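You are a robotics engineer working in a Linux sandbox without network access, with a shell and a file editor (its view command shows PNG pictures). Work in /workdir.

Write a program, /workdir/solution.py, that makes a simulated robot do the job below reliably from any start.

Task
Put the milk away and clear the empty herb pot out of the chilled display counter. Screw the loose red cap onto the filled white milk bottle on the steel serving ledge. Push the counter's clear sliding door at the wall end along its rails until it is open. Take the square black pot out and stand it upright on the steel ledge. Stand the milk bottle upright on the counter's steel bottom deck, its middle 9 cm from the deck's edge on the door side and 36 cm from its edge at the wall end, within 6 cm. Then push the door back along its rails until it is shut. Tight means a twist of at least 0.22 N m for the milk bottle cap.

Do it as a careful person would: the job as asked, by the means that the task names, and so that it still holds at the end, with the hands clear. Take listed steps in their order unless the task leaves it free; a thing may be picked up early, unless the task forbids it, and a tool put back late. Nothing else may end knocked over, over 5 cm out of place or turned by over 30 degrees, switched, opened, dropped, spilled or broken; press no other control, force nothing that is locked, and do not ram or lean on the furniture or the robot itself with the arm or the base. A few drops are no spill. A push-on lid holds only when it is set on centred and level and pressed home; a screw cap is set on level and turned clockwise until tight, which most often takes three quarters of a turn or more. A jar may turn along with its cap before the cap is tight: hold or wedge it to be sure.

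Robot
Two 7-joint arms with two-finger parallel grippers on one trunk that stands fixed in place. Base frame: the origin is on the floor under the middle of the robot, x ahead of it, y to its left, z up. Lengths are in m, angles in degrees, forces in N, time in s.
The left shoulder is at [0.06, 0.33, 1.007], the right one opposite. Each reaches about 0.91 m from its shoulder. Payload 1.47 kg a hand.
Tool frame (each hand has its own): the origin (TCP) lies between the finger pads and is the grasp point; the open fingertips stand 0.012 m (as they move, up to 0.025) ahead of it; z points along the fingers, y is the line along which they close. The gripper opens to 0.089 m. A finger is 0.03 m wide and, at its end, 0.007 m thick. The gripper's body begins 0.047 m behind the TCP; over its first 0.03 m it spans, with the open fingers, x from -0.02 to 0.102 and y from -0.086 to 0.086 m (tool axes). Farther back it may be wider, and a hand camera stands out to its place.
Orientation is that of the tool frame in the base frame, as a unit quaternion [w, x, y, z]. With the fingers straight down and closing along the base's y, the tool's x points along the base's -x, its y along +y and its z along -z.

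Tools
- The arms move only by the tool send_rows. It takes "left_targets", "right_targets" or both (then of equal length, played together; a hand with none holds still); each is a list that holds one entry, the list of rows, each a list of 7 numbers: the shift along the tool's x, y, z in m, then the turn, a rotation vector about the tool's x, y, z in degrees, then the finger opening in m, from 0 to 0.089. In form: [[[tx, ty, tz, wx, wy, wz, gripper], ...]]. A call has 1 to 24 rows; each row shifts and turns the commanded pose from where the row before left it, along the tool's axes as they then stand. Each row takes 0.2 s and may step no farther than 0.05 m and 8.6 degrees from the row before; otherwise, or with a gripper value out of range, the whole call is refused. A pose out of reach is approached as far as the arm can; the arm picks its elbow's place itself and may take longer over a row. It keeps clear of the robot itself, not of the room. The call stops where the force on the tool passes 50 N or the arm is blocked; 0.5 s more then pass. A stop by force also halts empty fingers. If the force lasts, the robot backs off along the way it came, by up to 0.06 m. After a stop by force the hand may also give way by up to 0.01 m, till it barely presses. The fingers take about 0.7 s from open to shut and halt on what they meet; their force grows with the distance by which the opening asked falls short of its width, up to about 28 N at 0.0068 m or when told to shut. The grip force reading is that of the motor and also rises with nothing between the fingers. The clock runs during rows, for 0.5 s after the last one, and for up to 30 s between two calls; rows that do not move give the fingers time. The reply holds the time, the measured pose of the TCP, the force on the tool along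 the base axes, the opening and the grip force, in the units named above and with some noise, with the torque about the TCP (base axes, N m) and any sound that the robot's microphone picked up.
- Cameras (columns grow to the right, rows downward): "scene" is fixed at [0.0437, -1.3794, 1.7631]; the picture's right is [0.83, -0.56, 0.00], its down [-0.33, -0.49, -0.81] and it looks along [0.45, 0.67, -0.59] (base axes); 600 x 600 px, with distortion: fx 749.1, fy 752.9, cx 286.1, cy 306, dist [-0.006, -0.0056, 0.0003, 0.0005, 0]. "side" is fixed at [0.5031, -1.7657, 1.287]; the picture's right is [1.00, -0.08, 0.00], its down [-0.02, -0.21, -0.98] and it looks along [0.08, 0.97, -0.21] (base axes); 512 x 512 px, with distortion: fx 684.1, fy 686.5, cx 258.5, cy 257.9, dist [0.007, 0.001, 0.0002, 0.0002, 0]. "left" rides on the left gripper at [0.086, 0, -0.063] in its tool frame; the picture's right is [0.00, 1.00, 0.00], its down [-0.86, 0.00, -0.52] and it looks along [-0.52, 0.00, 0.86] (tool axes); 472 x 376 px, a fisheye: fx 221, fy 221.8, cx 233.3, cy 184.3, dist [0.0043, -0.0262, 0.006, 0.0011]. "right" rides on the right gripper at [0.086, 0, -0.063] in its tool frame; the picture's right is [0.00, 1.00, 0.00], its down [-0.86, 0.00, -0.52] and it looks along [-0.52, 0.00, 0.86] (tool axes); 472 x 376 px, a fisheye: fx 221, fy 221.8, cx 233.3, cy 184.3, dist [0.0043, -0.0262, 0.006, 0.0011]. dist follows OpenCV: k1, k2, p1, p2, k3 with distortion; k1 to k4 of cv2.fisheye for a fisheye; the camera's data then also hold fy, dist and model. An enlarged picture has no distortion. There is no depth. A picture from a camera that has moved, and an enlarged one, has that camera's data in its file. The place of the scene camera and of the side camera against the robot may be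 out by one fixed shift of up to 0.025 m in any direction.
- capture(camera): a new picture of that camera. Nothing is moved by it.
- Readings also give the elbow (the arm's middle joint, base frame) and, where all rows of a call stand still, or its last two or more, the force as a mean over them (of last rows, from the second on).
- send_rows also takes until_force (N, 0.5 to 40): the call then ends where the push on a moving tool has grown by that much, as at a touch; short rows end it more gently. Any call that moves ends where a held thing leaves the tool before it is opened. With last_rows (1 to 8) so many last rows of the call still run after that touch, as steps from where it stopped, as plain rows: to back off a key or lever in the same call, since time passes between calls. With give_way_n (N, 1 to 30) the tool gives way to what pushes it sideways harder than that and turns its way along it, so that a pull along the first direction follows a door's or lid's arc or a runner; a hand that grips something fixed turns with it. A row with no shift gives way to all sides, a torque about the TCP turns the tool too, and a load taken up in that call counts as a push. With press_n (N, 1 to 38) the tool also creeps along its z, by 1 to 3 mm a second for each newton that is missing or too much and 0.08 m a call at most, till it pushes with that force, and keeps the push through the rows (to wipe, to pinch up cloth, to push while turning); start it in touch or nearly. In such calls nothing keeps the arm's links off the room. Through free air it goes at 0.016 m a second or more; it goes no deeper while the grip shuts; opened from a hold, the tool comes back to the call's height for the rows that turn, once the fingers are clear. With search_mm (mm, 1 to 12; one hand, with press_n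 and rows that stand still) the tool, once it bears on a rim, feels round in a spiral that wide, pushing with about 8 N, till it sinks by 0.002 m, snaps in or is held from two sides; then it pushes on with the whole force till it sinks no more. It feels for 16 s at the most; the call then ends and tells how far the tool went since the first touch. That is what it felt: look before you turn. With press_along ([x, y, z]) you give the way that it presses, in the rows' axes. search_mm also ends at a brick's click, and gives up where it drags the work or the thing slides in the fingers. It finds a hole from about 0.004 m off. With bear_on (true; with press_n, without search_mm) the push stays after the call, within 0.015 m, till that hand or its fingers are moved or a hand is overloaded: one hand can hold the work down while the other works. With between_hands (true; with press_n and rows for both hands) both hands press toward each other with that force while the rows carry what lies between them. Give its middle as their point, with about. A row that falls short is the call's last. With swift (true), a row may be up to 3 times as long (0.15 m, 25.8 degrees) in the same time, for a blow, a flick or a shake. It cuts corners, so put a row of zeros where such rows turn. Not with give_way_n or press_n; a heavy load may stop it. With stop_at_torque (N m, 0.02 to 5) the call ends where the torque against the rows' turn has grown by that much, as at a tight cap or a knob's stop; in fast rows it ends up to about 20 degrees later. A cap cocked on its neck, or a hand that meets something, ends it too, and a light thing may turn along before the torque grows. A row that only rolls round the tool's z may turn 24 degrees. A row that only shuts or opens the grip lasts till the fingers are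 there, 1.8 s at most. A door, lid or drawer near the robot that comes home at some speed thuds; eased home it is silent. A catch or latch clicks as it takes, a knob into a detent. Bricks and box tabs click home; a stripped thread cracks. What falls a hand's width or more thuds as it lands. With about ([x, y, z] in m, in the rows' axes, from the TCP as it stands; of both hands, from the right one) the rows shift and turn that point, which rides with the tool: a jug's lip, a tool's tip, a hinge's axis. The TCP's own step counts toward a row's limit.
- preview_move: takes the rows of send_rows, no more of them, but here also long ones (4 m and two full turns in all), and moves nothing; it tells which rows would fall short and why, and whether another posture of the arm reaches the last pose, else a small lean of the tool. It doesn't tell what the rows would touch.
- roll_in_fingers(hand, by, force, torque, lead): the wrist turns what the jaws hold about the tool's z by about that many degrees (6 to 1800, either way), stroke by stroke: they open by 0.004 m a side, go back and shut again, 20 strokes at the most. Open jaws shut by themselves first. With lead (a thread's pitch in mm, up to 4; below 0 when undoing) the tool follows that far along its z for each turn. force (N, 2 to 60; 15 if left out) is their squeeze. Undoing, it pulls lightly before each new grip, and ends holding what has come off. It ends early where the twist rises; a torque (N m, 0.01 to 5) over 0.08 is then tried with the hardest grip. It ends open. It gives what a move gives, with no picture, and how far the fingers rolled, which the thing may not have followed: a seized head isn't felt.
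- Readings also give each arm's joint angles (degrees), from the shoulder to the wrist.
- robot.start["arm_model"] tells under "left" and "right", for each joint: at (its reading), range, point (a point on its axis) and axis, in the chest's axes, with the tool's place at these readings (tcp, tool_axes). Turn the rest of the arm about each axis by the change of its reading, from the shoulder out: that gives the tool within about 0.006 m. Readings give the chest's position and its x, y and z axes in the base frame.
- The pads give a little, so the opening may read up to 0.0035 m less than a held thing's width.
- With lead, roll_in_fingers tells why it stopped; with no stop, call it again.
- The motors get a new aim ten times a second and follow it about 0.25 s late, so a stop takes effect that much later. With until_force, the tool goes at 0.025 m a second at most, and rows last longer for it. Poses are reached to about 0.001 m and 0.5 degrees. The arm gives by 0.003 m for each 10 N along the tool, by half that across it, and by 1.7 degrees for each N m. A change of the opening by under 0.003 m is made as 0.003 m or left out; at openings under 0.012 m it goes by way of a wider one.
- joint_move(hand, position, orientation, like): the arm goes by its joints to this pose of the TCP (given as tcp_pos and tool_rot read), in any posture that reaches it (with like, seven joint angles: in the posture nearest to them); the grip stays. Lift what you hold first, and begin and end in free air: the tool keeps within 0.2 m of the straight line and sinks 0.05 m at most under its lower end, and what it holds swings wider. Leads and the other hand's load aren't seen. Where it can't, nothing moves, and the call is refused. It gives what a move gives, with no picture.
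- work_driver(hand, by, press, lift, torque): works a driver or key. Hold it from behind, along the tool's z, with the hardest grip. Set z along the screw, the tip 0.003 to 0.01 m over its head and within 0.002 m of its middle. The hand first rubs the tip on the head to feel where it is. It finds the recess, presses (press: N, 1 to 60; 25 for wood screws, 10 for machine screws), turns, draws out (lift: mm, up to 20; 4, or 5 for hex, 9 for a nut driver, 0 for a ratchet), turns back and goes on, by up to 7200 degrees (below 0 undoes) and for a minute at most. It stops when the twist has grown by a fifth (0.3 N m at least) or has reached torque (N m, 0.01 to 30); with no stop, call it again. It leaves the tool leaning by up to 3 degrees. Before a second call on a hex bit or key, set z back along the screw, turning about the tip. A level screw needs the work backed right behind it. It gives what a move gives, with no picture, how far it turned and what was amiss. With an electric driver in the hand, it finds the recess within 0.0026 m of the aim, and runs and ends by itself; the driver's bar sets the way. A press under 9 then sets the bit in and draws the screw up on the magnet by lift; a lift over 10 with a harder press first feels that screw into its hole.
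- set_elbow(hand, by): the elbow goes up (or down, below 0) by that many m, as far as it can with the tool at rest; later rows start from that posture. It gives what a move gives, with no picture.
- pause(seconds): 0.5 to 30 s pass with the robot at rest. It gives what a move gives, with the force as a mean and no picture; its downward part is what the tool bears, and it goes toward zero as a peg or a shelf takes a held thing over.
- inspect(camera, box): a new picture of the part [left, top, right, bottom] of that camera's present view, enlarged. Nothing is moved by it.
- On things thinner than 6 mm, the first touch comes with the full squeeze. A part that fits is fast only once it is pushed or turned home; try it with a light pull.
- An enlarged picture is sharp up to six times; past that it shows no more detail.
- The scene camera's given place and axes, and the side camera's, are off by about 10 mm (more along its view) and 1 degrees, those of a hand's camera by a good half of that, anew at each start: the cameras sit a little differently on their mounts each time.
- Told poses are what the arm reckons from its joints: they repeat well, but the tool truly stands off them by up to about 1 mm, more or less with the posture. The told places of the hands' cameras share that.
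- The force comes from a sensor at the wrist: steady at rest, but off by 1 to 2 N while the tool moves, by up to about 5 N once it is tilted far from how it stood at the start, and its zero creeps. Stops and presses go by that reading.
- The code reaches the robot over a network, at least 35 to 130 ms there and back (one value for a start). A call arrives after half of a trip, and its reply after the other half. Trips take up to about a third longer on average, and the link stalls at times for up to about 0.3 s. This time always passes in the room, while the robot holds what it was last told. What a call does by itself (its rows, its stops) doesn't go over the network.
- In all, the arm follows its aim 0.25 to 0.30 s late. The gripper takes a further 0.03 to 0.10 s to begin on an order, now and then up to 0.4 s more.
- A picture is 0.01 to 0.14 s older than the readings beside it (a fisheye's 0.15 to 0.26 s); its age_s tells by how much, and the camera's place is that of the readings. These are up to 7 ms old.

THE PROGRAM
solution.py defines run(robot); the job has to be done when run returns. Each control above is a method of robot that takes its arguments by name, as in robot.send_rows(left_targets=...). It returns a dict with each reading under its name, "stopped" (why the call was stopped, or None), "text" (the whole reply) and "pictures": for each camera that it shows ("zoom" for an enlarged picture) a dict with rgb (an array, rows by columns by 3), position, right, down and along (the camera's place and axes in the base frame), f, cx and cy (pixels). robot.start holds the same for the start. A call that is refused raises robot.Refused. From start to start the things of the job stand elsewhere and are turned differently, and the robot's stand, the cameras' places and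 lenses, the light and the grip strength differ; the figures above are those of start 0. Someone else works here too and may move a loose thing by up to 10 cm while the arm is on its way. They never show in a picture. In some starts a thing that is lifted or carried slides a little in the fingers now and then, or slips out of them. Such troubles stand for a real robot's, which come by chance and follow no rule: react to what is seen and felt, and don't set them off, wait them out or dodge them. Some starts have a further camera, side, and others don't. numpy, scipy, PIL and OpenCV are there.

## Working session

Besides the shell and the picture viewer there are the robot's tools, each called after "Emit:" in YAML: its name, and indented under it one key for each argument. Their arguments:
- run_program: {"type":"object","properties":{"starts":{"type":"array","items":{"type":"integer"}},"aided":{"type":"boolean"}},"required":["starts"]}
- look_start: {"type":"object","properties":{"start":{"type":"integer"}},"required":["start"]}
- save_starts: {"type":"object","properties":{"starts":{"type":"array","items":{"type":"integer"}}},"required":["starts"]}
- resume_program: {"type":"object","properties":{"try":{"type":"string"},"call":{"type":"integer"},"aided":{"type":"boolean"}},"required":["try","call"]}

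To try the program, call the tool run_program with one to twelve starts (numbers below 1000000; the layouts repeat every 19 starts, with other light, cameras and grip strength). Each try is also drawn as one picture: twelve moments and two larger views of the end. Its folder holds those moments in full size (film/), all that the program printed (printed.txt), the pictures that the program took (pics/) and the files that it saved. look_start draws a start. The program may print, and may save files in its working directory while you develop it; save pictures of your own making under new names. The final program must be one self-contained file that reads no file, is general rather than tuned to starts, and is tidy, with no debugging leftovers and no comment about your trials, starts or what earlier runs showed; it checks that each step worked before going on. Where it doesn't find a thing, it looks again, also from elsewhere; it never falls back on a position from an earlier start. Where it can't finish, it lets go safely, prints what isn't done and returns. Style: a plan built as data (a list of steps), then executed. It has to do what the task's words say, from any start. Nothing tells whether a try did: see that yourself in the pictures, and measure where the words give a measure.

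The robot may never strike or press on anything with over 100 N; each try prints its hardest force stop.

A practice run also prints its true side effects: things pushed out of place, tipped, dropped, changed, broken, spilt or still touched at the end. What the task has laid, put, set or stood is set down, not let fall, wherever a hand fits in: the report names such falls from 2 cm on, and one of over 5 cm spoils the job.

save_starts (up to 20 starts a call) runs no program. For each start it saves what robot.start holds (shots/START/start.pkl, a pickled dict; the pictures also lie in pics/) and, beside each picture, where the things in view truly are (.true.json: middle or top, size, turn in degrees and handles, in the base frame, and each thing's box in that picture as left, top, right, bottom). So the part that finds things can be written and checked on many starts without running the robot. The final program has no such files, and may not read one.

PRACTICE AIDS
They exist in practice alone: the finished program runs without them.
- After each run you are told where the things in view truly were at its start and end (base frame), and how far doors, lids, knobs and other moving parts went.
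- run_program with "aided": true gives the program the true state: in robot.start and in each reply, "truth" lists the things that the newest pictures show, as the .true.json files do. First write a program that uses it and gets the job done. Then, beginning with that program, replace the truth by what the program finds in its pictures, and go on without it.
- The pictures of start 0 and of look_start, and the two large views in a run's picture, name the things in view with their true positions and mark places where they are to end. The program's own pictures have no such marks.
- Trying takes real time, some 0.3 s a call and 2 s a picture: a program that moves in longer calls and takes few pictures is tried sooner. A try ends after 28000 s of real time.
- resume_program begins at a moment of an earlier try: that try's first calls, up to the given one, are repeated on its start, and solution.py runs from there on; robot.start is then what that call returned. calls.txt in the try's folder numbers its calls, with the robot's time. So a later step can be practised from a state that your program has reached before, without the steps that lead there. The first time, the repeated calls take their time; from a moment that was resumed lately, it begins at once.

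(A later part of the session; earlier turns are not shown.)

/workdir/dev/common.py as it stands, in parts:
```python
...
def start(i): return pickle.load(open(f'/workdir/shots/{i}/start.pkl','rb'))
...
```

```bash
cd /workdir && cat dev/src/a_head.py dev/src/a_log.py dev/src/b_view.py dev/src/c_find.py
```

```text
"""Cap the milk, take the herb pot out of the display counter and put the milk in.

The job is the list PLAN at the end of this file. Everything is located with the
two hand cameras, and every arm motion is first tried on a model of the arms and
the counter. Lengths are in metres; named angles are in degrees.
"""
import copy
import itertools
import math
from collections import namedtuple

import cv2
import numpy as np
from scipy.ndimage import map_coordinates, maximum_filter
from scipy.optimize import least_squares, minimize
from scipy.spatial.transform import Rotation

HANDS = ("left", "right")
OTHER = {"left": "right", "right": "left"}
UP = np.array([0.0, 0.0, 1.0])
WIDE_OPEN = 0.089

# The counter's build, in its own frame: the origin lies on the floor under the
# ledge's front corner at the wall end, x runs into the counter, y toward the wall.
LEDGE_TOP, LEDGE_DEPTH, LEDGE_LENGTH, LEDGE_MIDDLE = 0.71, 0.14, 1.27, 0.065
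RAIL_TOP, RAIL_BACK = 0.728, 0.17
DECK_TOP, DECK_FRONT, DECK_END = 0.68, 0.22, -0.045
SHELF_EDGES = ((0.320, 0.931), (0.396, 1.070))
DOOR_SLANT, DOOR_TRAVEL = 26.6, 0.54
HANDLE_SHUT = np.array([0.236, -0.055, 0.941])
MILK_GOAL = np.array([DECK_FRONT + 0.09, DECK_END - 0.36])

# The loose things; heights count from a thing's foot.
CAP_RADIUS, CAP_HEIGHT = 0.021, 0.016
BOTTLE_RADIUS, BOTTLE_HEIGHT = 0.039, 0.23
COLLAR_RADIUS, COLLAR_HEIGHT = 0.0207, 0.2147
TIGHT_CAP_HEIGHT = 0.225
POT_HEIGHT, POT_HALF_TOP, POT_HALF_FOOT, POT_CORNER = 0.15, 0.030, 0.027, 0.008


class Trouble(Exception):
    """A step cannot be finished."""


# --------------------------------------------------------------------------- geometry

Pose = namedtuple("Pose", "p R")


def unit(v):
    return np.asarray(v, float) / np.linalg.norm(v, axis=-1, keepdims=True)


def turn(vector):
    return Rotation.from_rotvec(vector).as_matrix()


def turn_vector(R):
    return Rotation.from_matrix(R).as_rotvec()


def spin(angle):
    return turn(math.radians(angle) * UP)


def aim(heading, pitch, camera_up=True):
    """Tool axes for fingers that point along a heading, dip by pitch and close level."""
    a, b = math.radians(heading), math.radians(pitch)
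    z = np.array([math.cos(a) * math.cos(b), math.sin(a) * math.cos(b), -math.sin(b)])
    y = np.array([math.sin(a), -math.cos(a), 0.0]) * (1 if camera_up else -1)
    return np.column_stack([np.cross(y, z), y, z])


def shifted(pose, by):
    return Pose(pose.p + by, pose.R)


def backed(pose, distance):
    return Pose(pose.p - distance * pose.R[:, 2], pose.R)


def at_height(point, z):
    return np.array([point[0], point[1], z])


def between(a, b, count):
    """count evenly spaced poses after a, the last of them b."""
    w = turn_vector(a.R.T @ b.R)
    return [Pose(a.p + (b.p - a.p) * i / count, a.R @ turn(w * i / count))
            for i in range(1, count + 1)]


def apart(a, b):
    """Distance and angle between two poses."""
    return np.linalg.norm(b.p - a.p), math.degrees(np.linalg.norm(turn_vector(a.R.T @ b.R)))


class Frame:
    """An upright frame: where it stands on the floor and how it is turned."""

    def __init__(self, x, y, yaw):
        self.origin, self.yaw, self.R = np.array([x, y, 0.0]), float(yaw), spin(yaw)

    def to_base(self, local):
        return np.asarray(local, float) @ self.R.T + self.origin

    def to_local(self, points):
        return (np.asarray(points, float) - self.origin) @ self.R


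def LOG(*a):
    if VERBOSE: print(*a)
VERBOSE=False


# --------------------------------------------------------------------------- pictures

class View:
    """A picture with the camera that took it."""

    def __init__(self, picture, hand=None):
        self.rgb, self.hand = np.asarray(picture["rgb"]), hand
        self.told = Pose(np.asarray(picture["position"], float),
                         np.column_stack([picture[k] for k in ("right", "down", "along")]))
        self.p, self.R = self.told
        self.focal = np.array([picture["f"], picture.get("fy", picture["f"])])
        self.centre = np.array([picture["cx"], picture["cy"]])
        self.fisheye = picture.get("model") == "fisheye"
        self.dist = picture["dist"] if self.fisheye else None
        self.size = np.array(self.rgb.shape[1::-1])

    def mounted(self, mount):
        """This view with its camera shifted and turned on its mount."""
        view = copy.copy(self)
        view.p, view.R = self.told.p + self.told.R @ mount[:3], self.told.R @ turn(mount[3:])
        return view

    def _bend(self, angle):
        k, a2 = self.dist, angle * angle
        return 1 + a2 * (k[0] + a2 * (k[1] + a2 * (k[2] + a2 * k[3])))

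    def project(self, points):
        q = (np.asarray(points, float) - self.p) @ self.R
        side = np.hypot(q[..., 0], q[..., 1]) + 1e-9
        angle = np.minimum(np.arctan2(side, q[..., 2]), 1.5)
        radius = angle * self._bend(angle) if self.fisheye else np.tan(angle)
        return q[..., :2] * (radius / side)[..., None] * self.focal + self.centre

    def rays(self, pixels):
        q = (np.asarray(pixels, float) - self.centre) / self.focal
        radius = np.linalg.norm(q, axis=-1) + 1e-9
        angle = radius if self.fisheye else np.arctan(radius)
        for _ in range(8 if self.fisheye else 0):
            angle = radius / self._bend(angle)
        flat = q * (np.sin(angle) / radius)[..., None]
        return np.concatenate([flat, np.cos(angle)[..., None]], -1) @ self.R.T

    def shows(self, pixels):
        """Which pixels lie in the picture and are not hidden by the open gripper."""
        inside = np.all((pixels > 2) & (pixels < self.size - 3), -1)
        if not self.fisheye:
            return inside
        u, v = np.moveaxis((pixels - self.centre) / self.focal, -1, 0)
        fingers = (v > 0.12) & (np.abs(u) > 0.36) & (np.abs(u) < 0.55 + 0.8 * v)
        return inside & (np.hypot(u, v) < 1.03) & (v < 0.56) & ~fingers

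    def sample(self, image, points):
        """An image's values where the points fall, and whether they show."""
        pixels = self.project(points)
        values = map_coordinates(image, [pixels[..., 1], pixels[..., 0]], order=1, mode="nearest")
        return values, self.shows(pixels)

    def colours(self, blur=0.7):
        return np.moveaxis(cv2.GaussianBlur(self.rgb.astype(np.float32), (0, 0), blur), -1, 0)

    def brightness(self, blur=0.7):
        return np.log(self.colours(blur).mean(0) + 12)

    def redness(self, blur=0.7):
        r, g, b = self.colours(blur)
        return (r - np.maximum(g, b)) / (r + np.maximum(g, b) + 20)

    def greenness(self, blur=0.7):
        r, g, b = self.colours(blur)
        return (g - r) / (g + r + 20)


# --------------------------------------------------------------------------- finding things

def counter_score(views, images, poses, gap):
    """How well the ledge's bright outline and the shelves' green edges fit each pose."""
    along = np.linspace(-LEDGE_LENGTH + 0.02, -0.02, 60)
    across = np.linspace(0.015, LEDGE_DEPTH - 0.025, 12)
    rise = np.array([0.6, 0.0, 0.8]) * (gap + 0.004)

    def line(x, y, z):
        return np.stack(np.broadcast_arrays(x, y, z), -1)

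    edges = [(line(0.0, along, LEDGE_TOP), np.array([gap, 0, 0]), 1.0),
             (line(across, 0.0, LEDGE_TOP), np.array([0, -gap, 0]), 0.5),
             (line(across, -LEDGE_LENGTH, LEDGE_TOP), np.array([0, gap, 0]), 0.2)]
    angle = np.radians(poses[:, 2:3])
    cos, sin = np.cos(angle), np.sin(angle)

    def look(view, image, local):
        x, y, z = local.T
        return view.sample(image, line(poses[:, :1] + cos * x - sin * y,
                                       poses[:, 1:2] + sin * x + cos * y, z))

    score = np.zeros(len(poses))
    for view, (bright, green) in zip(views, images):
        for points, inward, weight in edges:
            (a, seen), (b, also) = (look(view, bright, points + s * inward) for s in (1, -1))
            score += weight * np.mean(np.tanh((a - b) / 0.5) * (seen & also), 1)
        for x, z in SHELF_EDGES:
            (a, seen), (b, _), (c, _) = (look(view, green, line(x, along, z) + s * rise)
                                         for s in (0, 1, -1))
            score += 1.5 * np.mean(np.tanh((a - (b + c) / 2) / 0.15) * seen, 1)
    return score / len(views)


def refine_counter(views, frame, gaps):
    """The best counter pose near the given one, and its score."""
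    pose = np.array([*frame.origin[:2], frame.yaw])
    for gap in gaps:
        images = [(v.brightness(gap * 130), v.greenness(gap * 130)) for v in views]
        simplex = pose + np.vstack([np.zeros(3), np.diag([gap, gap, gap * 80])])
        best = minimize(lambda x: -counter_score(views, images, x[None], gap)[0], pose,
                        method="Nelder-Mead",
                        options={"initial_simplex": simplex, "xatol": 2e-3, "fatol": 1e-4})
        pose = best.x
    return Frame(*pose), -best.fun


def find_counter(views):
    """Search all places and turns in front of the robot for the counter."""
    gap = 0.016
    images = [(v.brightness(2.0), v.greenness(2.0)) for v in views]
    middle = np.mean([v.p for v in views], 0)

    def poses(yaw, distance, slide):
        yaw, distance, slide = (a.ravel() for a in np.meshgrid(yaw, distance, slide))
        cos, sin = np.cos(np.radians(yaw)), np.sin(np.radians(yaw))
        return np.column_stack([middle[0] + cos * distance - sin * slide,
                                middle[1] + sin * distance + cos * slide, yaw])

    yaws, distances = np.arange(-90, 91, 2.0), np.arange(-0.15, 0.6, 0.01)
    rough = counter_score(views, images, poses(yaws, distances, LEDGE_LENGTH / 2), gap)
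    rough = rough.reshape(len(distances), len(yaws))
    peaks = np.argwhere(rough == maximum_filter(rough, 7))
    found = []
    for i, j in sorted(peaks, key=lambda k: -rough[k[0], k[1]])[:3]:
        row = poses(yaws[j], distances[i], np.arange(-0.2, 1.4, 0.006))
        best = row[np.argmax(counter_score(views, images, row, gap))]
        found.append(refine_counter(views, Frame(*best), [0.012]))
    return max(found, key=lambda f: f[1])


def hoops(levels, corner=None):
    """Vertices of level circles, or rounded squares, given as (height, half width)."""
    angle = np.radians(np.arange(3.75, 360, 7.5))
    ring = np.column_stack([np.cos(angle), np.sin(angle)])
    return np.vstack([
        np.column_stack([ring * half if corner is None else ring * corner + np.sign(ring) * (half - corner),
                         np.full(len(ring), height)])
        for height, half in levels])


# profile: (height, radius) of the whole thing, and tone: what sets it off, for spotting it.
# vertices and edge_tone: the part whose outline is measured; share: how much of it must show.
Kind = namedtuple("Kind", "name profile tone vertices edge_tone share square")

BOTTLE_PROFILE = [(0.0, BOTTLE_RADIUS), (0.155, BOTTLE_RADIUS), (0.21, 0.019), (BOTTLE_HEIGHT, 0.018)]
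COLLAR = [(COLLAR_HEIGHT - 0.001, COLLAR_RADIUS), (COLLAR_HEIGHT + 0.001, COLLAR_RADIUS)]
CAP_LEVELS = [(0.001, CAP_RADIUS), (CAP_HEIGHT - 0.001, CAP_RADIUS), (CAP_HEIGHT, CAP_RADIUS - 0.001)]
POT_LEVELS = [(0.0, POT_HALF_FOOT), (POT_HEIGHT, POT_HALF_TOP)]


def red_tone(view, blur):
    return view.redness(blur) / 0.25


def white_tone(view, blur):
    return np.log(view.colours(blur)[0] + 12) / 0.7


def black_tone(view, blur):
    return -view.brightness(blur) / 0.6


CAP = Kind("cap", CAP_LEVELS, red_tone, hoops(CAP_LEVELS), red_tone, 0.65, False)
OPEN_BOTTLE = Kind("bottle", BOTTLE_PROFILE, white_tone, hoops(COLLAR), red_tone, 0.35, False)
CAPPED_BOTTLE = OPEN_BOTTLE._replace(share=0.6, vertices=hoops(
    COLLAR + [(h + TIGHT_CAP_HEIGHT - CAP_HEIGHT / 2, r) for h, r in CAP_LEVELS]))
POT = Kind("pot", [(h, r + 0.003) for h, r in POT_LEVELS], black_tone,
           hoops(POT_LEVELS, POT_CORNER), black_tone, 0.55, True)

# A thing as last seen: the middle of its foot and its turn about the upright.
Thing = namedtuple("Thing", "kind foot yaw")


def vertices(thing):
    return thing.kind.vertices @ spin(thing.yaw).T + thing.foot


def spot(views, kind, feet):
    """The places, of a grid of feet, where the thing's outline shows best."""
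    heights, radii = np.array(kind.profile).T
    half_circle = np.radians(np.arange(-60, 61, 30))
    side = np.linspace(heights[0], heights[-1], 8)
    angle = np.concatenate([half_circle, half_circle + np.pi, np.repeat([np.pi / 2, -np.pi / 2], 8)])
    height = np.concatenate([np.repeat([heights[-1], heights[0]], 5), side, side])
    radius = np.interp(height, heights, radii)
    total = np.zeros(feet.shape[:2])
    for view in views:
        image = kind.tone(view, 0.8)
        away = np.arctan2(feet[..., 1] - view.p[1], feet[..., 0] - view.p[0])[..., None] + angle
        outward = np.stack([np.cos(away), np.sin(away), 0 * away], -1)
        axis = feet[:, :, None] + height[:, None] * UP
        (inner, seen), (outer, also) = (view.sample(image, axis + outward * (radius + d)[:, None])
                                        for d in (-0.007, 0.007))
        contrast = np.tanh(inner - outer) * (seen & also)
        score = contrast.mean(-1) - 0.5 * np.abs(contrast[..., 10:18].mean(-1) - contrast[..., 18:].mean(-1))
        total += maximum_filter(score, 3 if len(views) > 1 else 1)
    total = cv2.GaussianBlur(total / len(views), (0, 0), 0.8)
    peaks = np.argwhere((total == maximum_filter(total, 9)) & (total > 0.08))
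    peaks = sorted(peaks, key=lambda k: -total[k[0], k[1]])[:3]
    return [Thing(kind, feet[i, j], 0.0) for i, j in peaks]


Edges = namedtuple("Edges", "pixels normals scale")
OUTLINE_POINTS = 90


def trace(view, image, points, reach):
    """Edges in the picture that lie within reach of the outline of these points."""
    scale = np.linalg.norm(points.mean(0) - view.p) / view.focal[0]
    hull = cv2.convexHull(view.project(points).astype(np.float32))[:, 0].astype(float)
    sides = np.roll(hull, -1, 0) - hull
    lengths = np.linalg.norm(sides, axis=1)
    ends = np.cumsum(lengths)
    walk = (np.arange(OUTLINE_POINTS) + 0.5) * ends[-1] / OUTLINE_POINTS
    k = np.searchsorted(ends, walk)
    base = hull[k] + sides[k] * (1 - (ends[k] - walk) / lengths[k])[:, None]
    normals = unit(sides[k] @ [[0, -1], [1, 0]])
    normals *= np.sign(np.sum(normals * (base - hull.mean(0)), 1))[:, None]
    span = max(reach / scale, 3) + 2
    steps = np.arange(-span, span, 0.25)
    probes = base[:, None] + steps[:, None] * normals[:, None]
    values = map_coordinates(image, [probes[..., 1], probes[..., 0]], order=1, mode="nearest")
    drop = values[:, :-16] - values[:, 16:]
    best = np.argmax(drop * (1 - 0.3 * np.abs(steps[8:-8]) / span), 1)
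    rows = np.arange(OUTLINE_POINTS)
    window = values[rows[:, None], best[:, None] + np.arange(17)]
    slope = np.maximum(-np.diff(window), 0) + 1e-9
    offset = steps[best] + slope @ (np.arange(16) * 0.25 + 0.125) / slope.sum(1)
    pixels = base + offset[:, None] * normals
    keep = (drop[rows, best] > 0.3) & view.shows(pixels)
    return Edges(pixels[keep], normals[keep], scale)


def misfit(view, points, edges):
    """How far, in millimetres, each edge lies outside the outline of these points."""
    support = (view.project(points) @ edges.normals.T).max(0)
    return (np.sum(edges.pixels * edges.normals, 1) - support) * edges.scale * 1000


def fit_outline(view, image, shape, start, reach):
    """Fit shape(parameters) to the picture; gives parameters, the matched share and the edges."""
    x = np.array(start, float)
    for span in (reach, reach / 2, reach / 4, 0.003, 0.002):
        edges = trace(view, image, shape(x), span)
        if len(edges.pixels) < 12:
            return x, 0.0, edges
        x = least_squares(lambda y: misfit(view, shape(y), edges), x, loss="cauchy",
                          f_scale=span * 200, x_scale="jac", max_nfev=15).x
    good = np.abs(misfit(view, shape(x), edges)) < max(0.8, 1500 * edges.scale)
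    return x, good.sum() / OUTLINE_POINTS, Edges(edges.pixels[good], edges.normals[good], edges.scale)


def measure(view, guess, reach=0.015, free_height=False):
    """The thing's exact place from an enlarged picture and its edges there, or None."""
    kind = guess.kind
    image = kind.edge_tone(view, 1.0)

    def placed(x):
        return Thing(kind, guess.foot + [x[0], x[1], x[2] if free_height else 0.0],
                     guess.yaw + x[-1] if kind.square else 0.0)

    fits = [fit_outline(view, image, lambda x: vertices(placed(x)),
                        [0.0] * (2 + free_height) + [yaw] * kind.square, reach)
            for yaw in ((0.0, 30.0, -30.0) if kind.square else (0.0,))]
    x, share, edges = max(fits, key=lambda f: f[1])
    LOG("measure", kind.name, round(share, 2))
    return (placed(x), edges) if share >= kind.share else None


def calibrate(sightings, mounts):
    """The hand cameras' mounts from sightings (view, thing's number, thing, edges)."""
    things = {number: thing for _, number, thing, _ in sightings}
    slot = {number: 12 + 2 * i for i, number in enumerate(things)}
    likely = np.tile(np.repeat([0.006, 0.012], 3), 2)

    def errors(x):
        return [misfit(view.mounted(x[:6] if view.hand == "left" else x[6:12]),
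                       vertices(things[n]) + [x[slot[n]], x[slot[n] + 1], 0.0], edges)
                for view, n, _, edges in sightings]

    def residuals(x):
        return np.concatenate([e / math.sqrt(len(e) / 4) for e in errors(x)] + [0.4 * x[:12] / likely])

    start = np.concatenate([mounts["left"], mounts["right"], np.zeros(2 * len(things))])
    x = least_squares(residuals, start, x_scale=0.01).x
    return {"left": x[:6], "right": x[6:12]}, [np.sqrt(np.mean(e * e)) for e in errors(x)]
```

```bash
cd /workdir && cat dev/src/d_arm.py dev/common.py dev/base.py dev/e3.py dev/mont.py
```

```text
# --------------------------------------------------------------------------- arms

class Arm:
    """One arm's kinematics, for many postures (rows of joint angles in radians) at once."""

    USEFUL = np.radians([[-170, -95, -170, 8, -170, -90, -170], [170, 95, 170, 165, 170, 125, 170]])

    def __init__(self, model, chest):
        self.rest = np.radians(model["at"])
        limits = np.radians(model["range"]).T
        self.low, self.high = np.maximum(limits[0], self.USEFUL[0]), np.minimum(limits[1], self.USEFUL[1])
        self.points = np.array(model["point"]) @ chest.R.T + chest.p
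        self.axes = unit(np.array(model["axis"]) @ chest.R.T)
        self.cross = np.cross(np.eye(3), self.axes[:, None])
        self.tool = Pose(chest.R @ model["tcp"] + chest.p,
                         chest.R @ Rotation.from_matrix(np.array(model["tool_axes"]).T).as_matrix())
        self.shoulder = self.points[0]

    def forward(self, postures):
        """Tool poses, and the joints' points and axes."""
        count = len(postures)
        R, t = np.tile(np.eye(3), (count, 1, 1)), np.zeros((count, 3))
        points, axes = np.empty((2, count, 7, 3))
        for i, K in enumerate(self.cross):
            points[:, i], axes[:, i] = R @ self.points[i] + t, R @ self.axes[i]
            angle = (postures[:, i] - self.rest[i])[:, None, None]
            R = R @ (np.eye(3) + np.sin(angle) * K + (1 - np.cos(angle)) * (K @ K))
            t = points[:, i] - R @ self.points[i]
        return Pose(R @ self.tool.p + t, R @ self.tool.R), points, axes

    def solve(self, targets, postures, rounds=8, pull=0.0):
        """Postures near the given ones that reach the targets, and which of them do."""
        middle = (self.low + self.high) / 2
        for i in range(rounds + 1):
            tool, points, axes = self.forward(postures)
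            error = np.hstack([targets.p - tool.p,
                               0.3 * turn_vector(targets.R @ tool.R.transpose(0, 2, 1))])
            reached = np.linalg.norm(error, axis=1) < 1e-3
            if i == rounds or (reached.all() and not pull):
                return postures, reached
            J = np.concatenate([np.cross(axes, tool.p[:, None] - points), 0.3 * axes], 2).transpose(0, 2, 1)
            drift = pull * (i < rounds - 6) * ((middle - postures) / (self.high - middle)) ** 5
            error = error - (J @ drift[..., None])[..., 0]
            step = drift + (J.transpose(0, 2, 1) @ np.linalg.solve(
                J @ J.transpose(0, 2, 1) + 2e-4 * np.eye(6), error[..., None]))[..., 0]
            step /= np.maximum(1, np.abs(step).max(1, keepdims=True) / 0.4)
            postures = np.clip(postures + step, self.low, self.high)


import glob, json, pickle, sys, time, os
sys.path.insert(0,'/workdir/dev')
from mont import montage
exec(''.join(open(f).read() for f in sorted(glob.glob('/workdir/dev/src/*.py'))))
STARTS=sorted(int(d) for d in os.listdir('/workdir/shots'))
def start(i): return pickle.load(open(f'/workdir/shots/{i}/start.pkl','rb'))
def true(i):
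    T={}
    for j in (i%19+19,i%19,i):
      for f in glob.glob(f'/workdir/shots/{j}/pics/*.true.json'):
        for t in json.load(open(f))['things']: T[t['name']]=t
    L=T['steel serving ledge']; o=np.array(L['top'])-spin(L['yaw'])@[0.065,-0.635,0]
    F=Frame(o[0],o[1],L['yaw'])
    cap=np.array(T['milk bottle cap']['centre']) if 'milk bottle cap' in T else F.to_base([0.06,-0.573,0.718])
    return dict(counter=F,bottle=np.array(T['milk bottle']['centre']),cap=cap,pot=np.array(T['square herb pot']['centre']),potyaw=T['square herb pot']['yaw'],hascap='milk bottle cap' in T)
import math, pickle, time
import numpy as np, cv2
from scipy.spatial.transform import Rotation
from scipy.optimize import least_squares

def unit(v):
    v = np.asarray(v, float); return v / np.linalg.norm(v)
def rot(v):
    return cv2.Rodrigues(np.asarray(v, float).reshape(3,1))[0]
def rotvec(R):
    return Rotation.from_matrix(R).as_rotvec()
def from_quat(q):
    return Rotation.from_quat([q[1], q[2], q[3], q[0]]).as_matrix()
def to_quat(R):
    x, y, z, w = Rotation.from_matrix(R).as_quat(); return [float(w), float(x), float(y), float(z)]
def aim(az, pitch, up=True):
    a, p = math.radians(az), math.radians(pitch)
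    z = np.array([math.cos(a)*math.cos(p), math.sin(a)*math.cos(p), -math.sin(p)])
    y = np.array([math.sin(a), -math.cos(a), 0.0]) * (1 if up else -1)
    return np.column_stack([np.cross(y, z), y, z])

class Kin:
    def __init__(s, m, chest):
        s.at = np.radians(m['at']); s.lo, s.hi = np.radians(np.array(m['range'])).T
        s.pt = np.array(m['point']) + chest; s.ax = np.array([unit(a) for a in m['axis']])
        s.tcp = np.array(m['tcp']) + chest
        u, _, vt = np.linalg.svd(np.array(m['tool_axes']).T); s.R = u @ vt
    def fk(s, q):
        R, t = np.eye(3), np.zeros(3); P=[];A=[]
        for i in range(7):
            P.append(R @ s.pt[i] + t); A.append(R @ s.ax[i])
            Ri = rot(s.ax[i] * (q[i] - s.at[i]))
            t = R @ (s.pt[i] - Ri @ s.pt[i]) + t; R = R @ Ri
        return R @ s.tcp + t, R @ s.R, np.array(P), np.array(A)
    def ik(s, p, R, q0, it=60):
        q = np.array(q0, float)
        for _ in range(it):
            t, Rt, P, A = s.fk(q)
            e = np.r_[p - t, 0.3*rotvec(R @ Rt.T)]
            if np.linalg.norm(e) < 3e-4: return q
            J = np.vstack([np.cross(A, t - P).T, 0.3*A.T])
            d = J.T @ np.linalg.solve(J @ J.T + 1e-3*np.eye(6), e)
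            q = np.clip(q + d * min(1, 0.4/np.abs(d).max()), s.lo+0.05, s.hi-0.05)
        return None

def cam_R(c): return np.column_stack([c['right'], c['down'], c['along']])
def project(c, X):
    Y = (np.atleast_2d(X) - c['position']) @ cam_R(c)
    fy = c.get('fy', c['f'])
    if c.get('model') == 'fisheye':
        r = np.hypot(Y[:,0], Y[:,1]) + 1e-12; th = np.arctan2(r, Y[:,2]); k = c['dist']
        d = th*(1 + k[0]*th**2 + k[1]*th**4 + k[2]*th**6 + k[3]*th**8)
        x, y = Y[:,0]*d/r, Y[:,1]*d/r
    else:
        x, y = Y[:,0]/Y[:,2], Y[:,1]/Y[:,2]
        if c.get('dist') is not None:
            k = c['dist']; r2 = x*x+y*y; g = 1+k[0]*r2+k[1]*r2*r2+k[4]*r2**3
            x, y = x*g+2*k[2]*x*y+k[3]*(r2+2*x*x), y*g+k[2]*(r2+2*y*y)+2*k[3]*x*y
    return np.column_stack([c['f']*x + c['cx'], fy*y + c['cy']])
def rays(c, uv):
    uv = np.atleast_2d(np.asarray(uv,float)); x = (uv[:,0]-c['cx'])/c['f']; y = (uv[:,1]-c['cy'])/c.get('fy', c['f'])
    if c.get('model') == 'fisheye':
        d = np.hypot(x, y)+1e-12; th = d.copy(); k = c['dist']
        for _ in range(12): th = d/(1 + k[0]*th**2 + k[1]*th**4 + k[2]*th**6 + k[3]*th**8)
        Y = np.column_stack([x/d*np.sin(th), y/d*np.sin(th), np.cos(th)])
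    else:
        if c.get('dist') is not None:
            k = c['dist']; x0,y0=x.copy(),y.copy()
            for _ in range(6):
                r2=x*x+y*y; g=1+k[0]*r2+k[1]*r2*r2
                x,y=(x0-2*k[2]*x*y-k[3]*(r2+2*x*x))/g,(y0-k[2]*(r2+2*y*y)-2*k[3]*x*y)/g
        Y = np.column_stack([x, y, np.ones_like(x)]); Y /= np.linalg.norm(Y,axis=1)[:,None]
    return Y @ cam_R(c).T

class Bot:
    def __init__(s, robot):
        s.r = robot; s.last = dict(robot.start)
        s.kin = {h: Kin(robot.start['arm_model'][h], np.array(robot.start['chest position'])) for h in ('left','right')}
        s.grip = {'left':0.089,'right':0.089}; s.shots=[]
    def call(s, name, **k):
        o = getattr(s.r, name)(**k); s.last.update(o); return o
    def pose(s, h): return np.array(s.last[h+'_tcp_pos']), from_quat(s.last[h+'_tool_rot'])
    def q(s, h): return np.radians(s.last[h+'_joint angles'])
    def move(s, h, p=None, R=None, grip=None, step=0.04, turn=8.0, hold=0, **k):
        p0, R0 = s.pose(h)
        p = p0 if p is None else np.asarray(p,float); R = R0 if R is None else R
        if grip is not None: s.grip[h] = grip
        w = rotvec(R0.T @ R)
        n = max(1, math.ceil(np.linalg.norm(p-p0)/step), math.ceil(np.degrees(np.linalg.norm(w))/turn))
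        rows = [[*map(float,(R0 @ rot(w*i/n)).T @ (p-p0)/n), *map(float,np.degrees(w)/n), s.grip[h]] for i in range(n)] + [[0,0,0,0,0,0,s.grip[h]]]*hold
        for i in range(0, len(rows), 24):
            o = s.call('send_rows', **{h+'_targets': [rows[i:i+24]]}, **k)
            if o['stopped']: break
        p1,R1=s.pose(h)
        print(f"t={o['time']:.1f} {h} -> {np.round(p,4)} err {np.round((p1-p)*1000,1)} {np.degrees(np.linalg.norm(rotvec(R1.T@R))):.1f}deg F {o[h+'_ft_force']} T {o[h+'_ft_torque']} w {o[h+'_width']} q {o[h+'_joint angles']} stop {o['stopped']} pics {list(o.get('pictures',{}))}")
        return o
    def jmove(s,h,p,R,like=None):
        k={} if like is None else {'like':[float(v) for v in np.degrees(like)]}
        o=s.call('joint_move',hand=h,position=[float(v) for v in p],orientation=to_quat(R),**k)
        print(f"t={o['time']:.1f} J {h} -> {np.round(p,4)} got {o[h+'_tcp_pos']} q {o[h+'_joint angles']} like {k} stop {o['stopped']}")
        return o
    def shot(s, cam, box=None, tag=''):
        o = s.call('capture', camera=cam) if box is None else s.call('inspect', camera=cam, box=box)
        c = dict(list(o['pictures'].values())[0]); c['cam']=cam; c['tag']=tag; c['box']=box
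        c['read']={k:v for k,v in s.last.items() if k not in('pictures','arm_model')}
        s.shots.append(c); return c
    def save(s,name='shots.pkl'):
        pickle.dump(s.shots,open(name,'wb'))
def truth(o):
    return {t['name']:t for t in o.get('truth',[])}
def best_ik(b,h,p,R,n=25,j7=None):
    k=b.kin[h]; rng=np.random.default_rng(0); best=None
    for i in range(n):
        q0=b.q(h) if i==0 else np.radians([rng.uniform(-60,90),rng.uniform(-80,10),rng.uniform(-80,80),rng.uniform(40,150),rng.uniform(-90,90),rng.uniform(-30,100),rng.uniform(-170,170)])
        q=k.ik(np.array(p,float),R,q0)
        if q is None: continue
        c=np.sum((q-b.q(h))**2*np.array([1,1,1,1,1,1,.1]))+2*np.sum(np.maximum(0,0.4-np.minimum(q-k.lo,k.hi-q)))
        if best is None or c<best[0]: best=(c,q)
    return None if best is None else best[1]
def zoom_at(b,cam,X,half,tag=''):
    h=cam; p,R=b.pose(h)
    c0=b.r.start['pictures'][h]; p0=np.array(b.r.start[h+'_tcp_pos']);R0=from_quat(b.r.start[h+'_tool_rot'])
    M=R@R0.T; c=dict(c0); c['position']=p+M@(c0['position']-p0)
    for k in('right','down','along'): c[k]=M@c0[k]
    u,v=project(c,X)[0]
    box=[int(max(0,u-half)),int(max(0,v-half)),int(min(472,u+half)),int(min(376,v+half))]
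    return b.shot(cam,box,tag)
def extra(o): return [l for l in o['text'].split('\n') if not l.startswith(('left','right','chest','time'))]
def run(robot):
    b=Bot(robot); b.grip={'left':0.0,'right':0.0}
    try:
        b.kin={h:Kin(m,np.array([0,0,1.0072])) for h,m in robot.start['arm_model'].items()}
    except Exception as e: print('kin',e)
    try:
        for i in range(4):
            o=b.call('send_rows',right_targets=[[[0,0,0,0,0,2,0.0]]*3])
            print(o['time'],o['stopped'],o['right_ft_force'],o['right_ft_torque'],o['left_ft_torque'],o['right_joint angles'][6], extra(o))
            if o['right_ft_torque'][2]>0.7: break
        b.move('right',grip=0.07,hold=3); p,R=b.pose('right'); b.move('right',p+[0,0,0.12])
        b.move('left',grip=0.089,hold=3); p,R=b.pose('left'); b.move('left',p-0.12*R[:,2]); b.move('left',p-0.12*R[:,2]+[0,0.05,0.2])
        p=np.array([0.5,-0.4,1.1]);R=aim(20,35); b.move('right',[0.45,-0.35,1.1]); b.jmove('right',p,R,best_ik(b,'right',p,R))
        H=np.array([0.726,0.268,0.941]); n=np.array([-0.866,0,0.5]); u=np.array([0.5,0,0.866])
        R=aim(-10,30); G=H+0.015*u+0.008*n; P=G-0.10*R[:,2]
        k=b.kin['left']; q=k.ik(P,R,np.radians([0,-10,0,100,0,0,0])); b.jmove('left',P,R,q)
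        b.shot('left',tag='prehandle'); b.shot('left',[150,60,330,240])
        b.move('left',G,grip=0.05,step=0.02,until_force=8); b.shot('left',tag='at handle'); b.shot('side',[230,150,350,270])
        o=b.move('left',grip=0.0,hold=2)
        b.shot('left',[150,120,330,300])
        for i,(dy,az) in enumerate(((0.03,-10),(0.1,-15),(0.2,-25),(0.27,-30))):
            o=b.move('left',G-[0,dy,0],aim(az,30),step=0.02); print(extra(o))
        b.move('left',grip=0.05,hold=2); p,R=b.pose('left'); b.move('left',p-0.08*R[:,2]); b.move('left',[0.55,0.25,1.05],aim(-10,30),grip=0.089)
        G=G-[0,0.27,0]; R=aim(25,30)
        b.move('right',G-0.08*R[:,2]+[0,0,0.02],R,grip=0.05); b.move('right',G,step=0.02,until_force=8); b.move('right',grip=0.0,hold=2)
        o=b.move('right',G-[0,0.24,0],aim(10,30),step=0.02); print(extra(o))
        o=b.move('right',G-[0,0.29,0],step=0.005,until_force=12); print(extra(o))
        b.shot('right',tag='open')
        b.move('right',grip=0.05,hold=2); p,R=b.pose('right'); b.move('right',p-0.08*R[:,2]); b.move('right',[0.55,-0.3,1.05],aim(30,25),grip=0.089)
        b.shot('right'); b.shot('right',[136,30,336,230])
        for p,az,pitch in [([0.55,0.2,1.15],0,5),([0.55,0.1,1.03],15,25),([0.6,0.2,0.86],-5,0),([0.6,0.12,0.86],30,0),([0.45,0.25,1.0],60,5),([0.4,0.3,1.2],80,30),([0.6,0.15,1.03],-50,15)]:
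            o=b.move('left',p,aim(az,pitch))
            b.shot('left'); b.shot('left',[106,10,366,270])
    finally:
        b.save()
import sys, pickle, numpy as np, cv2
def montage(ims, cols, path, cell=None):
    h=max(i.shape[0] for i in ims); w=max(i.shape[1] for i in ims)
    rows=(len(ims)+cols-1)//cols
    out=np.zeros((rows*h,cols*w,3),np.uint8)
    for k,i in enumerate(ims):
        if i.ndim==2: i=np.dstack([i]*3)
        out[(k//cols)*h:(k//cols)*h+i.shape[0],(k%cols)*w:(k%cols)*w+i.shape[1]]=i
    if cell: out=cv2.resize(out,None,fx=cell,fy=cell,interpolation=cv2.INTER_AREA if cell<1 else cv2.INTER_CUBIC)
    cv2.imwrite(path,out[...,::-1])
if __name__=='__main__':
    S=pickle.load(open(sys.argv[1],'rb')); cols=int(sys.argv[2])
    idx=eval(sys.argv[3]) if len(sys.argv)>3 else range(len(S))
    ims=[]
    for i in idx:
        im=np.ascontiguousarray(S[i]['rgb']).copy(); cv2.putText(im,f"{i} {S[i].get('tag','')}",(4,16),0,0.55,(255,255,0),1); ims.append(im)
    montage(ims,cols,'/workdir/pics/v.png',float(sys.argv[4]) if len(sys.argv)>4 else None)
```

View /workdir/start0/pics/000_scene.png

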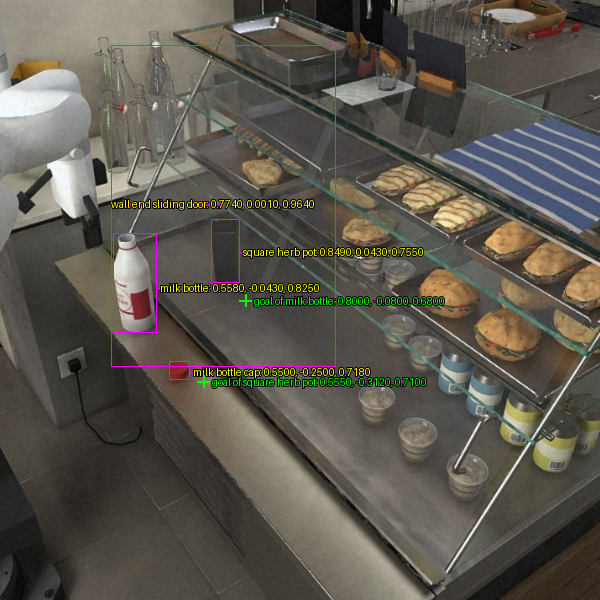

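```bash
cd /workdir && python dev/mont.py runs/004_start0/shots.pkl 4 "range(20)" 0.8 && cat runs/004_start0/printed.txt | cut -c1-260 | head -70; python - <<'E'
import pickle
s=pickle.load(open('/workdir/shots/0/start.pkl','rb'))
print(s.keys()); print(s['arm_model']); print(s['text'])
E
```

```text
75.9 None [1.6, -0.4, 4.6] [-0.2, -0.04, 0.33] [0.09, 0.03, -0.3] 157.5 []
77.1 None [1.4, -0.1, 4.0] [-0.18, -0.07, 0.38] [0.11, 0.07, -0.38] 162.8 []
78.4 None [1.5, -1.0, 4.4] [-0.12, 0.08, 0.53] [0.06, -0.05, -0.49] 168.5 []
79.7 None [2.4, -0.2, 4.8] [-0.14, 0.04, 1.02] [0.1, 0.03, -1.01] 173.6 []
t=81.8 right -> [ 0.5585 -0.0416  0.9512] err [0.2 0.3 0.4] 0.2deg F [0.2, 0.0, 0.1] T [-0.01, 0.03, -0.01] w 0.0706 q [173.5, -27.8, -134.0, 91.5, -21.3, 69.6, 173.8] stop None pics []
t=83.5 right -> [ 0.5587 -0.0413  1.0716] err [-1.3 -1.4 -3.3] 1.7deg F [0.2, 0.3, 0.2] T [-0.04, 0.04, -0.01] w 0.0706 q [175.0, -27.0, -130.3, 73.6, -20.5, 88.1, 173.9] stop None pics []
t=85.2 left -> [ 0.5579 -0.0427  0.7901] err [-0.1  0.   0. ] 0.0deg F [-0.4, 0.0, -0.1] T [0.01, -0.03, 0.02] w 0.0889 q [52.5, 42.5, -21.3, 126.2, 164.9, 75.6, -162.8] stop None pics []
t=86.7 left -> [0.4815 0.0493 0.8008] err [ 0.2 -1.3  0.1] 0.1deg F [-0.2, -0.3, 0.0] T [0.01, -0.02, 0.03] w 0.0889 q [50.7, 32.7, -25.7, 148.9, 157.9, 88.9, -167.0] stop None pics []
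t=88.5 left -> [0.4815 0.0993 1.0008] err [-0.7  1.9 -0.3] 0.2deg F [-0.4, -0.1, 0.3] T [0.05, 0.01, 0.05] w 0.0889 q [51.1, -18.7, -35.1, 154.6, 135.0, 46.5, -161.1] stop None pics []
t=91.0 right -> [ 0.45 -0.35  1.1 ] err [ 0.2  0.4 -0.1] 0.3deg F [0.0, -0.4, 0.3] T [0.05, 0.01, 0.0] w 0.0706 q [138.9, 20.1, -149.2, 112.1, 10.4, 85.3, 119.3] stop None pics []
t=96.2 J right -> [ 0.5 -0.4  1.1] got [0.5002, -0.3995, 1.1] q [145.2, 34.7, -167.5, 144.0, 67.3, 43.8, -82.6] like {'like': [151.18212334757587, 34.05226985814507, -172.1352110243459, 144.29084128081942, 64.4072896905483, 41.16234812941869, -81.1560334753269
t=101.1 J left -> [0.6413 0.283  1.008 ] got [0.6414, 0.2824, 1.008] q [22.5, 4.4, -27.0, 138.5, -32.1, -25.5, 23.7] like {'like': [24.558921169015218, 4.69396925383476, -29.86424310049514, 138.24589604634718, -34.315620622354245, -25.98299881049454, 25.857565
t=106.1 left -> [0.7266 0.268  0.958 ] err [-0.3 -0.9 -0.4] 0.5deg F [-0.4, 0.1, 0.1] T [-0.01, -0.04, -0.03] w 0.0497 q [16.5, 25.0, -21.2, 119.8, -34.1, -28.5, 32.2] stop None pics []
t=108.0 left -> [0.7263 0.2671 0.9576] err [ 0.2  1.1 -0.1] 1.3deg F [1.7, 0.5, 0.1] T [-0.74, 0.16, 0.39] w 0.0112 q [16.2, 25.1, -21.0, 119.9, -33.6, -29.0, 32.9] stop None pics []
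t=109.3 left -> [0.7266 0.238  0.958 ] err [ 0.   0.5 -0.5] 0.4deg F [2.2, 1.9, 1.2] T [-0.8, 0.62, 0.24] w 0.0119 q [23.1, 25.4, -23.7, 120.4, -26.8, -27.8, 28.8] stop None pics []
[]
t=110.7 left -> [0.7266 0.168  0.958 ] err [-0.5  0.2 -0.7] 0.6deg F [2.7, 1.6, -0.1] T [-0.84, 0.03, 0.45] w 0.0137 q [27.8, 27.2, -21.9, 117.9, -24.0, -27.2, 26.9] stop None pics []
[]
t=112.6 left -> [0.7266 0.068  0.958 ] err [-0.9  1.  -0.5] 0.5deg F [3.4, 2.0, 1.8] T [-0.89, -0.22, 0.65] w 0.0158 q [25.8, 30.7, -12.4, 109.7, -29.7, -23.6, 28.3] stop None pics []
[]
t=114.1 left -> [ 0.7266 -0.002   0.958 ] err [-1.  -0.1 -0.3] 0.5deg F [4.2, 2.2, 2.4] T [-0.92, -0.14, 0.65] w 0.0173 q [24.1, 34.9, -4.7, 101.6, -32.9, -19.2, 28.9] stop None pics []
[]
t=116.2 left -> [ 0.7256 -0.0021  0.9577] err [-0.1 -0.1  0. ] 0.2deg F [-0.2, 0.3, -0.2] T [-0.02, -0.05, -0.05] w 0.05 q [23.6, 34.9, -4.0, 101.5, -33.3, -18.9, 29.0] stop None pics []
t=117.5 left -> [0.6661 0.0331 0.998 ] err [-3.1 -0.2 -3.2] 2.2deg F [-0.1, 0.8, -0.3] T [-0.05, -0.06, -0.11] w 0.05 q [22.9, 19.2, -4.7, 118.2, -36.5, -19.1, 28.4] stop None pics []
t=119.5 left -> [0.55 0.25 1.05] err [ 0.4 -0.7 -0.2] 0.5deg F [-0.2, 0.2, -0.4] T [-0.01, -0.1, -0.03] w 0.0889 q [21.6, -19.5, -7.9, 155.2, 16.0, -16.9, -15.5] stop None pics []
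t=122.9 right -> [ 0.6638 -0.0313  1.018 ] err [-0.5  0.8  0. ] 0.3deg F [0.8, 0.3, 0.0] T [-0.02, 0.07, 0.0] w 0.0504 q [93.4, 41.3, -74.4, 108.6, 111.8, 21.2, -78.1] stop None pics []
t=127.3 right -> [ 0.7266 -0.002   0.958 ] err [-0.9  0.3  0.1] 0.1deg F [1.2, 0.1, -0.1] T [0.0, 0.07, 0.03] w 0.0504 q [78.1, 55.6, -65.1, 93.3, 119.1, 23.8, -76.3] stop None pics []
t=128.9 right -> [ 0.7257 -0.0017  0.9581] err [ 3.  -4.6  0.1] 1.4deg F [5.0, -2.3, -0.1] T [0.54, 0.63, -0.21] w 0.0151 q [77.6, 55.4, -65.0, 93.2, 119.2, 23.9, -75.5] stop None pics []
t=132.0 right -> [ 0.7266 -0.242   0.958 ] err [0.2 6.  0.2] 0.8deg F [-2.0, 2.5, -4.9] T [0.62, 0.59, -0.26] w 0.0122 q [72.6, 48.9, -73.9, 111.1, 126.0, 30.8, -89.2] stop None pics []
[]
t=135.1 right -> [ 0.7266 -0.292   0.958 ] err [ 0.1 18.9  0.3] 1.9deg F [-1.0, 1.5, 0.5] T [0.65, 0.28, -0.35] w 0.0115 q [69.4, 48.1, -75.4, 113.2, 127.4, 36.7, -92.1] stop stopped in row 12 (right hand): the force on the tool changed by as much as was asked
["stopped in row 12 (right hand): the force on the tool changed by as much as was asked; the commanded pose now lies on the row's line, as far along as the tool got"]
t=136.9 right -> [ 0.7267 -0.2731  0.9583] err [ 0.   0.  -0.1] 1.4deg F [0.7, 0.1, 0.3] T [-0.02, 0.09, -0.01] w 0.05 q [69.6, 48.6, -75.6, 113.2, 127.5, 36.6, -93.0] stop None pics []
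t=138.0 right -> [ 0.6587 -0.2872  0.9979] err [ 0.3 -0.2  0. ] 0.2deg F [0.7, -0.1, 0.5] T [0.01, 0.11, 0.02] w 0.05 q [87.2, 37.5, -90.1, 126.4, 121.5, 33.7, -96.3] stop None pics []
t=139.5 right -> [ 0.55 -0.3   1.05] err [-0.2 -0.7 -0.4] 0.3deg F [0.3, 0.3, -0.1] T [-0.01, 0.02, -0.02] w 0.0889 q [112.8, 39.6, -129.0, 145.7, 106.4, 61.3, -105.3] stop None pics []
t=141.3 left -> [0.55 0.2  1.15] err [-0.4  0.5  0.2] 0.1deg F [-0.2, 0.2, 0.5] T [0.01, 0.02, -0.05] w 0.0889 q [7.7, -11.4, 25.2, 148.1, 44.6, -48.5, -24.3] stop None pics []
t=143.0 left -> [0.55 0.1  1.03] err [ 0.5  0.4 -0.9] 0.0deg F [-0.7, 0.1, -0.4] T [0.01, -0.14, -0.05] w 0.0889 q [19.5, 21.9, 37.5, 115.0, 86.8, -67.8, -53.2] stop None pics []
t=145.4 left -> [0.6  0.2  0.86] err [-0.7  0.   0.8] 0.2deg F [-0.2, 0.0, 0.4] T [0.0, 0.03, -0.01] w 0.0889 q [23.5, 54.7, -3.6, 131.3, 16.5, -94.7, 4.3] stop None pics []
t=147.3 left -> [0.6  0.12 0.86] err [ 0.5  0.8 -0.1] 0.2deg F [0.2, -0.2, 0.2] T [-0.03, -0.01, 0.01] w 0.0889 q [47.0, 66.7, -0.8, 90.5, 77.9, -84.4, -22.1] stop None pics []
t=149.8 left -> [0.45 0.25 1.  ] err [-0.2 -0.6 -0.6] 0.2deg F [-0.3, -0.3, -0.1] T [-0.01, -0.03, -0.01] w 0.0889 q [58.1, 34.1, -12.3, 118.9, 111.4, -87.8, -28.3] stop None pics []
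t=152.2 left -> [0.4 0.3 1.2] err [-0.2  0.   0.7] 0.1deg F [-0.7, -0.1, -0.1] T [0.0, -0.07, -0.08] w 0.0889 q [87.6, 21.7, -68.8, 87.2, 141.0, -94.7, -81.3] stop None pics []
t=157.3 left -> [0.6  0.15 1.03] err [0.4 0.6 0. ] 0.4deg F [-0.2, 0.0, -0.2] T [-0.01, -0.04, 0.0] w 0.0889 q [105.8, -61.8, -82.2, 140.5, 19.6, -14.3, -81.1] stop None pics []
dict_keys(['stopped', 'text', 'time', 'left_tcp_pos', 'left_tool_rot', 'left_ft_force', 'left_ft_torque', 'left_width', 'left_finger_force', 'left_joint angles', 'left_elbow', 'right_tcp_pos', 'right_tool_rot', 'right_ft_force', 'right_ft_torque', 'right_width', 'right_finger_force', 'right_joint angles', 'right_elbow', 'chest position', 'chest axes', 'pictures', 'arm_model'])
{'left': {'at': [36.39, -10.86, 1.21, 97.31, 0.23, 93.54, -142.41], 'range': [[-175.0, 175.0], [-116.0, 118.0], [-175.0, 175.0], [-3.0, 181.0], [-175.0, 175.0], [-95.0, 178.0], [-175.0, 175.0]], 'point': [[0.06, 0.33, 0.0], [0.06, 0.33, 0.0], [0.0156, 0.3628, 0.2878], [0.0564, 0.3313, 0.2976], [0.3232, 0.1254, 0.3962], [0.3232, 0.1254, 0.3962], [0.3835, 0.079, 0.2992]], 'axis': [[0.0, 0.0, -1.0], [0.5933, 0.8049, 0.0], [0.1517, -0.1118, -0.9821], [0.61, 0.7924, 0.004], [-0.7907, 0.609, -0.0619], [0.6102, 0.7923, 0.0], [-0.0002, 0.0001, 1.0]], 'slides': [False, False, False, False, False, False, False], 'tcp': [0.3835, 0.079, 0.1494], 'tool_axes': [[-1.0, 0.0002, -0.0002], [0.0002, 1.0, -0.0001], [0.0002, -0.0001, -1.0]]}, 'right': {'at': [83.29, -33.09, -46.79, 115.4, -23.47, 88.73, -137.89], 'range': [[-175.0, 175.0], [-116.0, 118.0], [-175.0, 175.0], [-3.0, 181.0], [-175.0, 175.0], [-95.0, 178.0], [-175.0, 175.0]], 'point': [[0.06, -0.33, 0.0], [0.06, -0.33, 0.0], [0.0413, -0.4889, 0.2455], [0.0828, -0.4635, 0.2651], [0.3587, -0.2558, 0.3288], [0.3587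, -0.2558, 0.3288], [0.4152, -0.2048, 0.2318]], 'axis': [[0.0, 0.0, 1.0], [-0.9931, 0.1169, 0.0], [-0.0638, -0.5423, 0.8378], [-0.6086, 0.6865, 0.398], [0.7419, 0.6702, -0.0216], [-0.6704, 0.742, -0.0002], [0.0005, 0.0002, -1.0]], 'slides': [False, False, False, False, False, False, False], 'tcp': [0.4152, -0.2048, 0.082], 'tool_axes': [[-1.0, 0.0002, -0.0005], [0.0002, 1.0, 0.0002], [0.0005, 0.0002, -1.0]]}}
time: 0.0
left_tcp_pos: [0.3835, 0.0789, 1.1564]
left_tool_rot: [0.0, 0.0, 1.0, 0.0]
left_ft_force: [0.0, 0.0, 0.0]
left_ft_torque: [0.0, 0.0, 0.0]
left_width: 0.0889
left_finger_force: 0.0
left_joint angles: [36.4, -10.9, 1.2, 97.3, 0.2, 93.5, -142.4]
left_elbow: [0.056, 0.3311, 1.305]
right_tcp_pos: [0.4154, -0.2048, 1.0892]
right_tool_rot: [0.0, 0.0, 1.0, 0.0]
right_ft_force: [0.0, 0.0, 0.0]
right_ft_torque: [0.0, 0.0, 0.0]
right_width: 0.0889
right_finger_force: 0.1
right_joint angles: [83.3, -33.1, -46.8, 115.4, -23.5, 88.7, -137.9]
right_elbow: [0.0829, -0.4628, 1.2721]
chest position: [0.0001, 0.0, 1.0072]
chest axes: [[1.0, 0.0, 0.0], [0.0, 1.0, 0.0], [0.0, 0.0, 1.0]]
```

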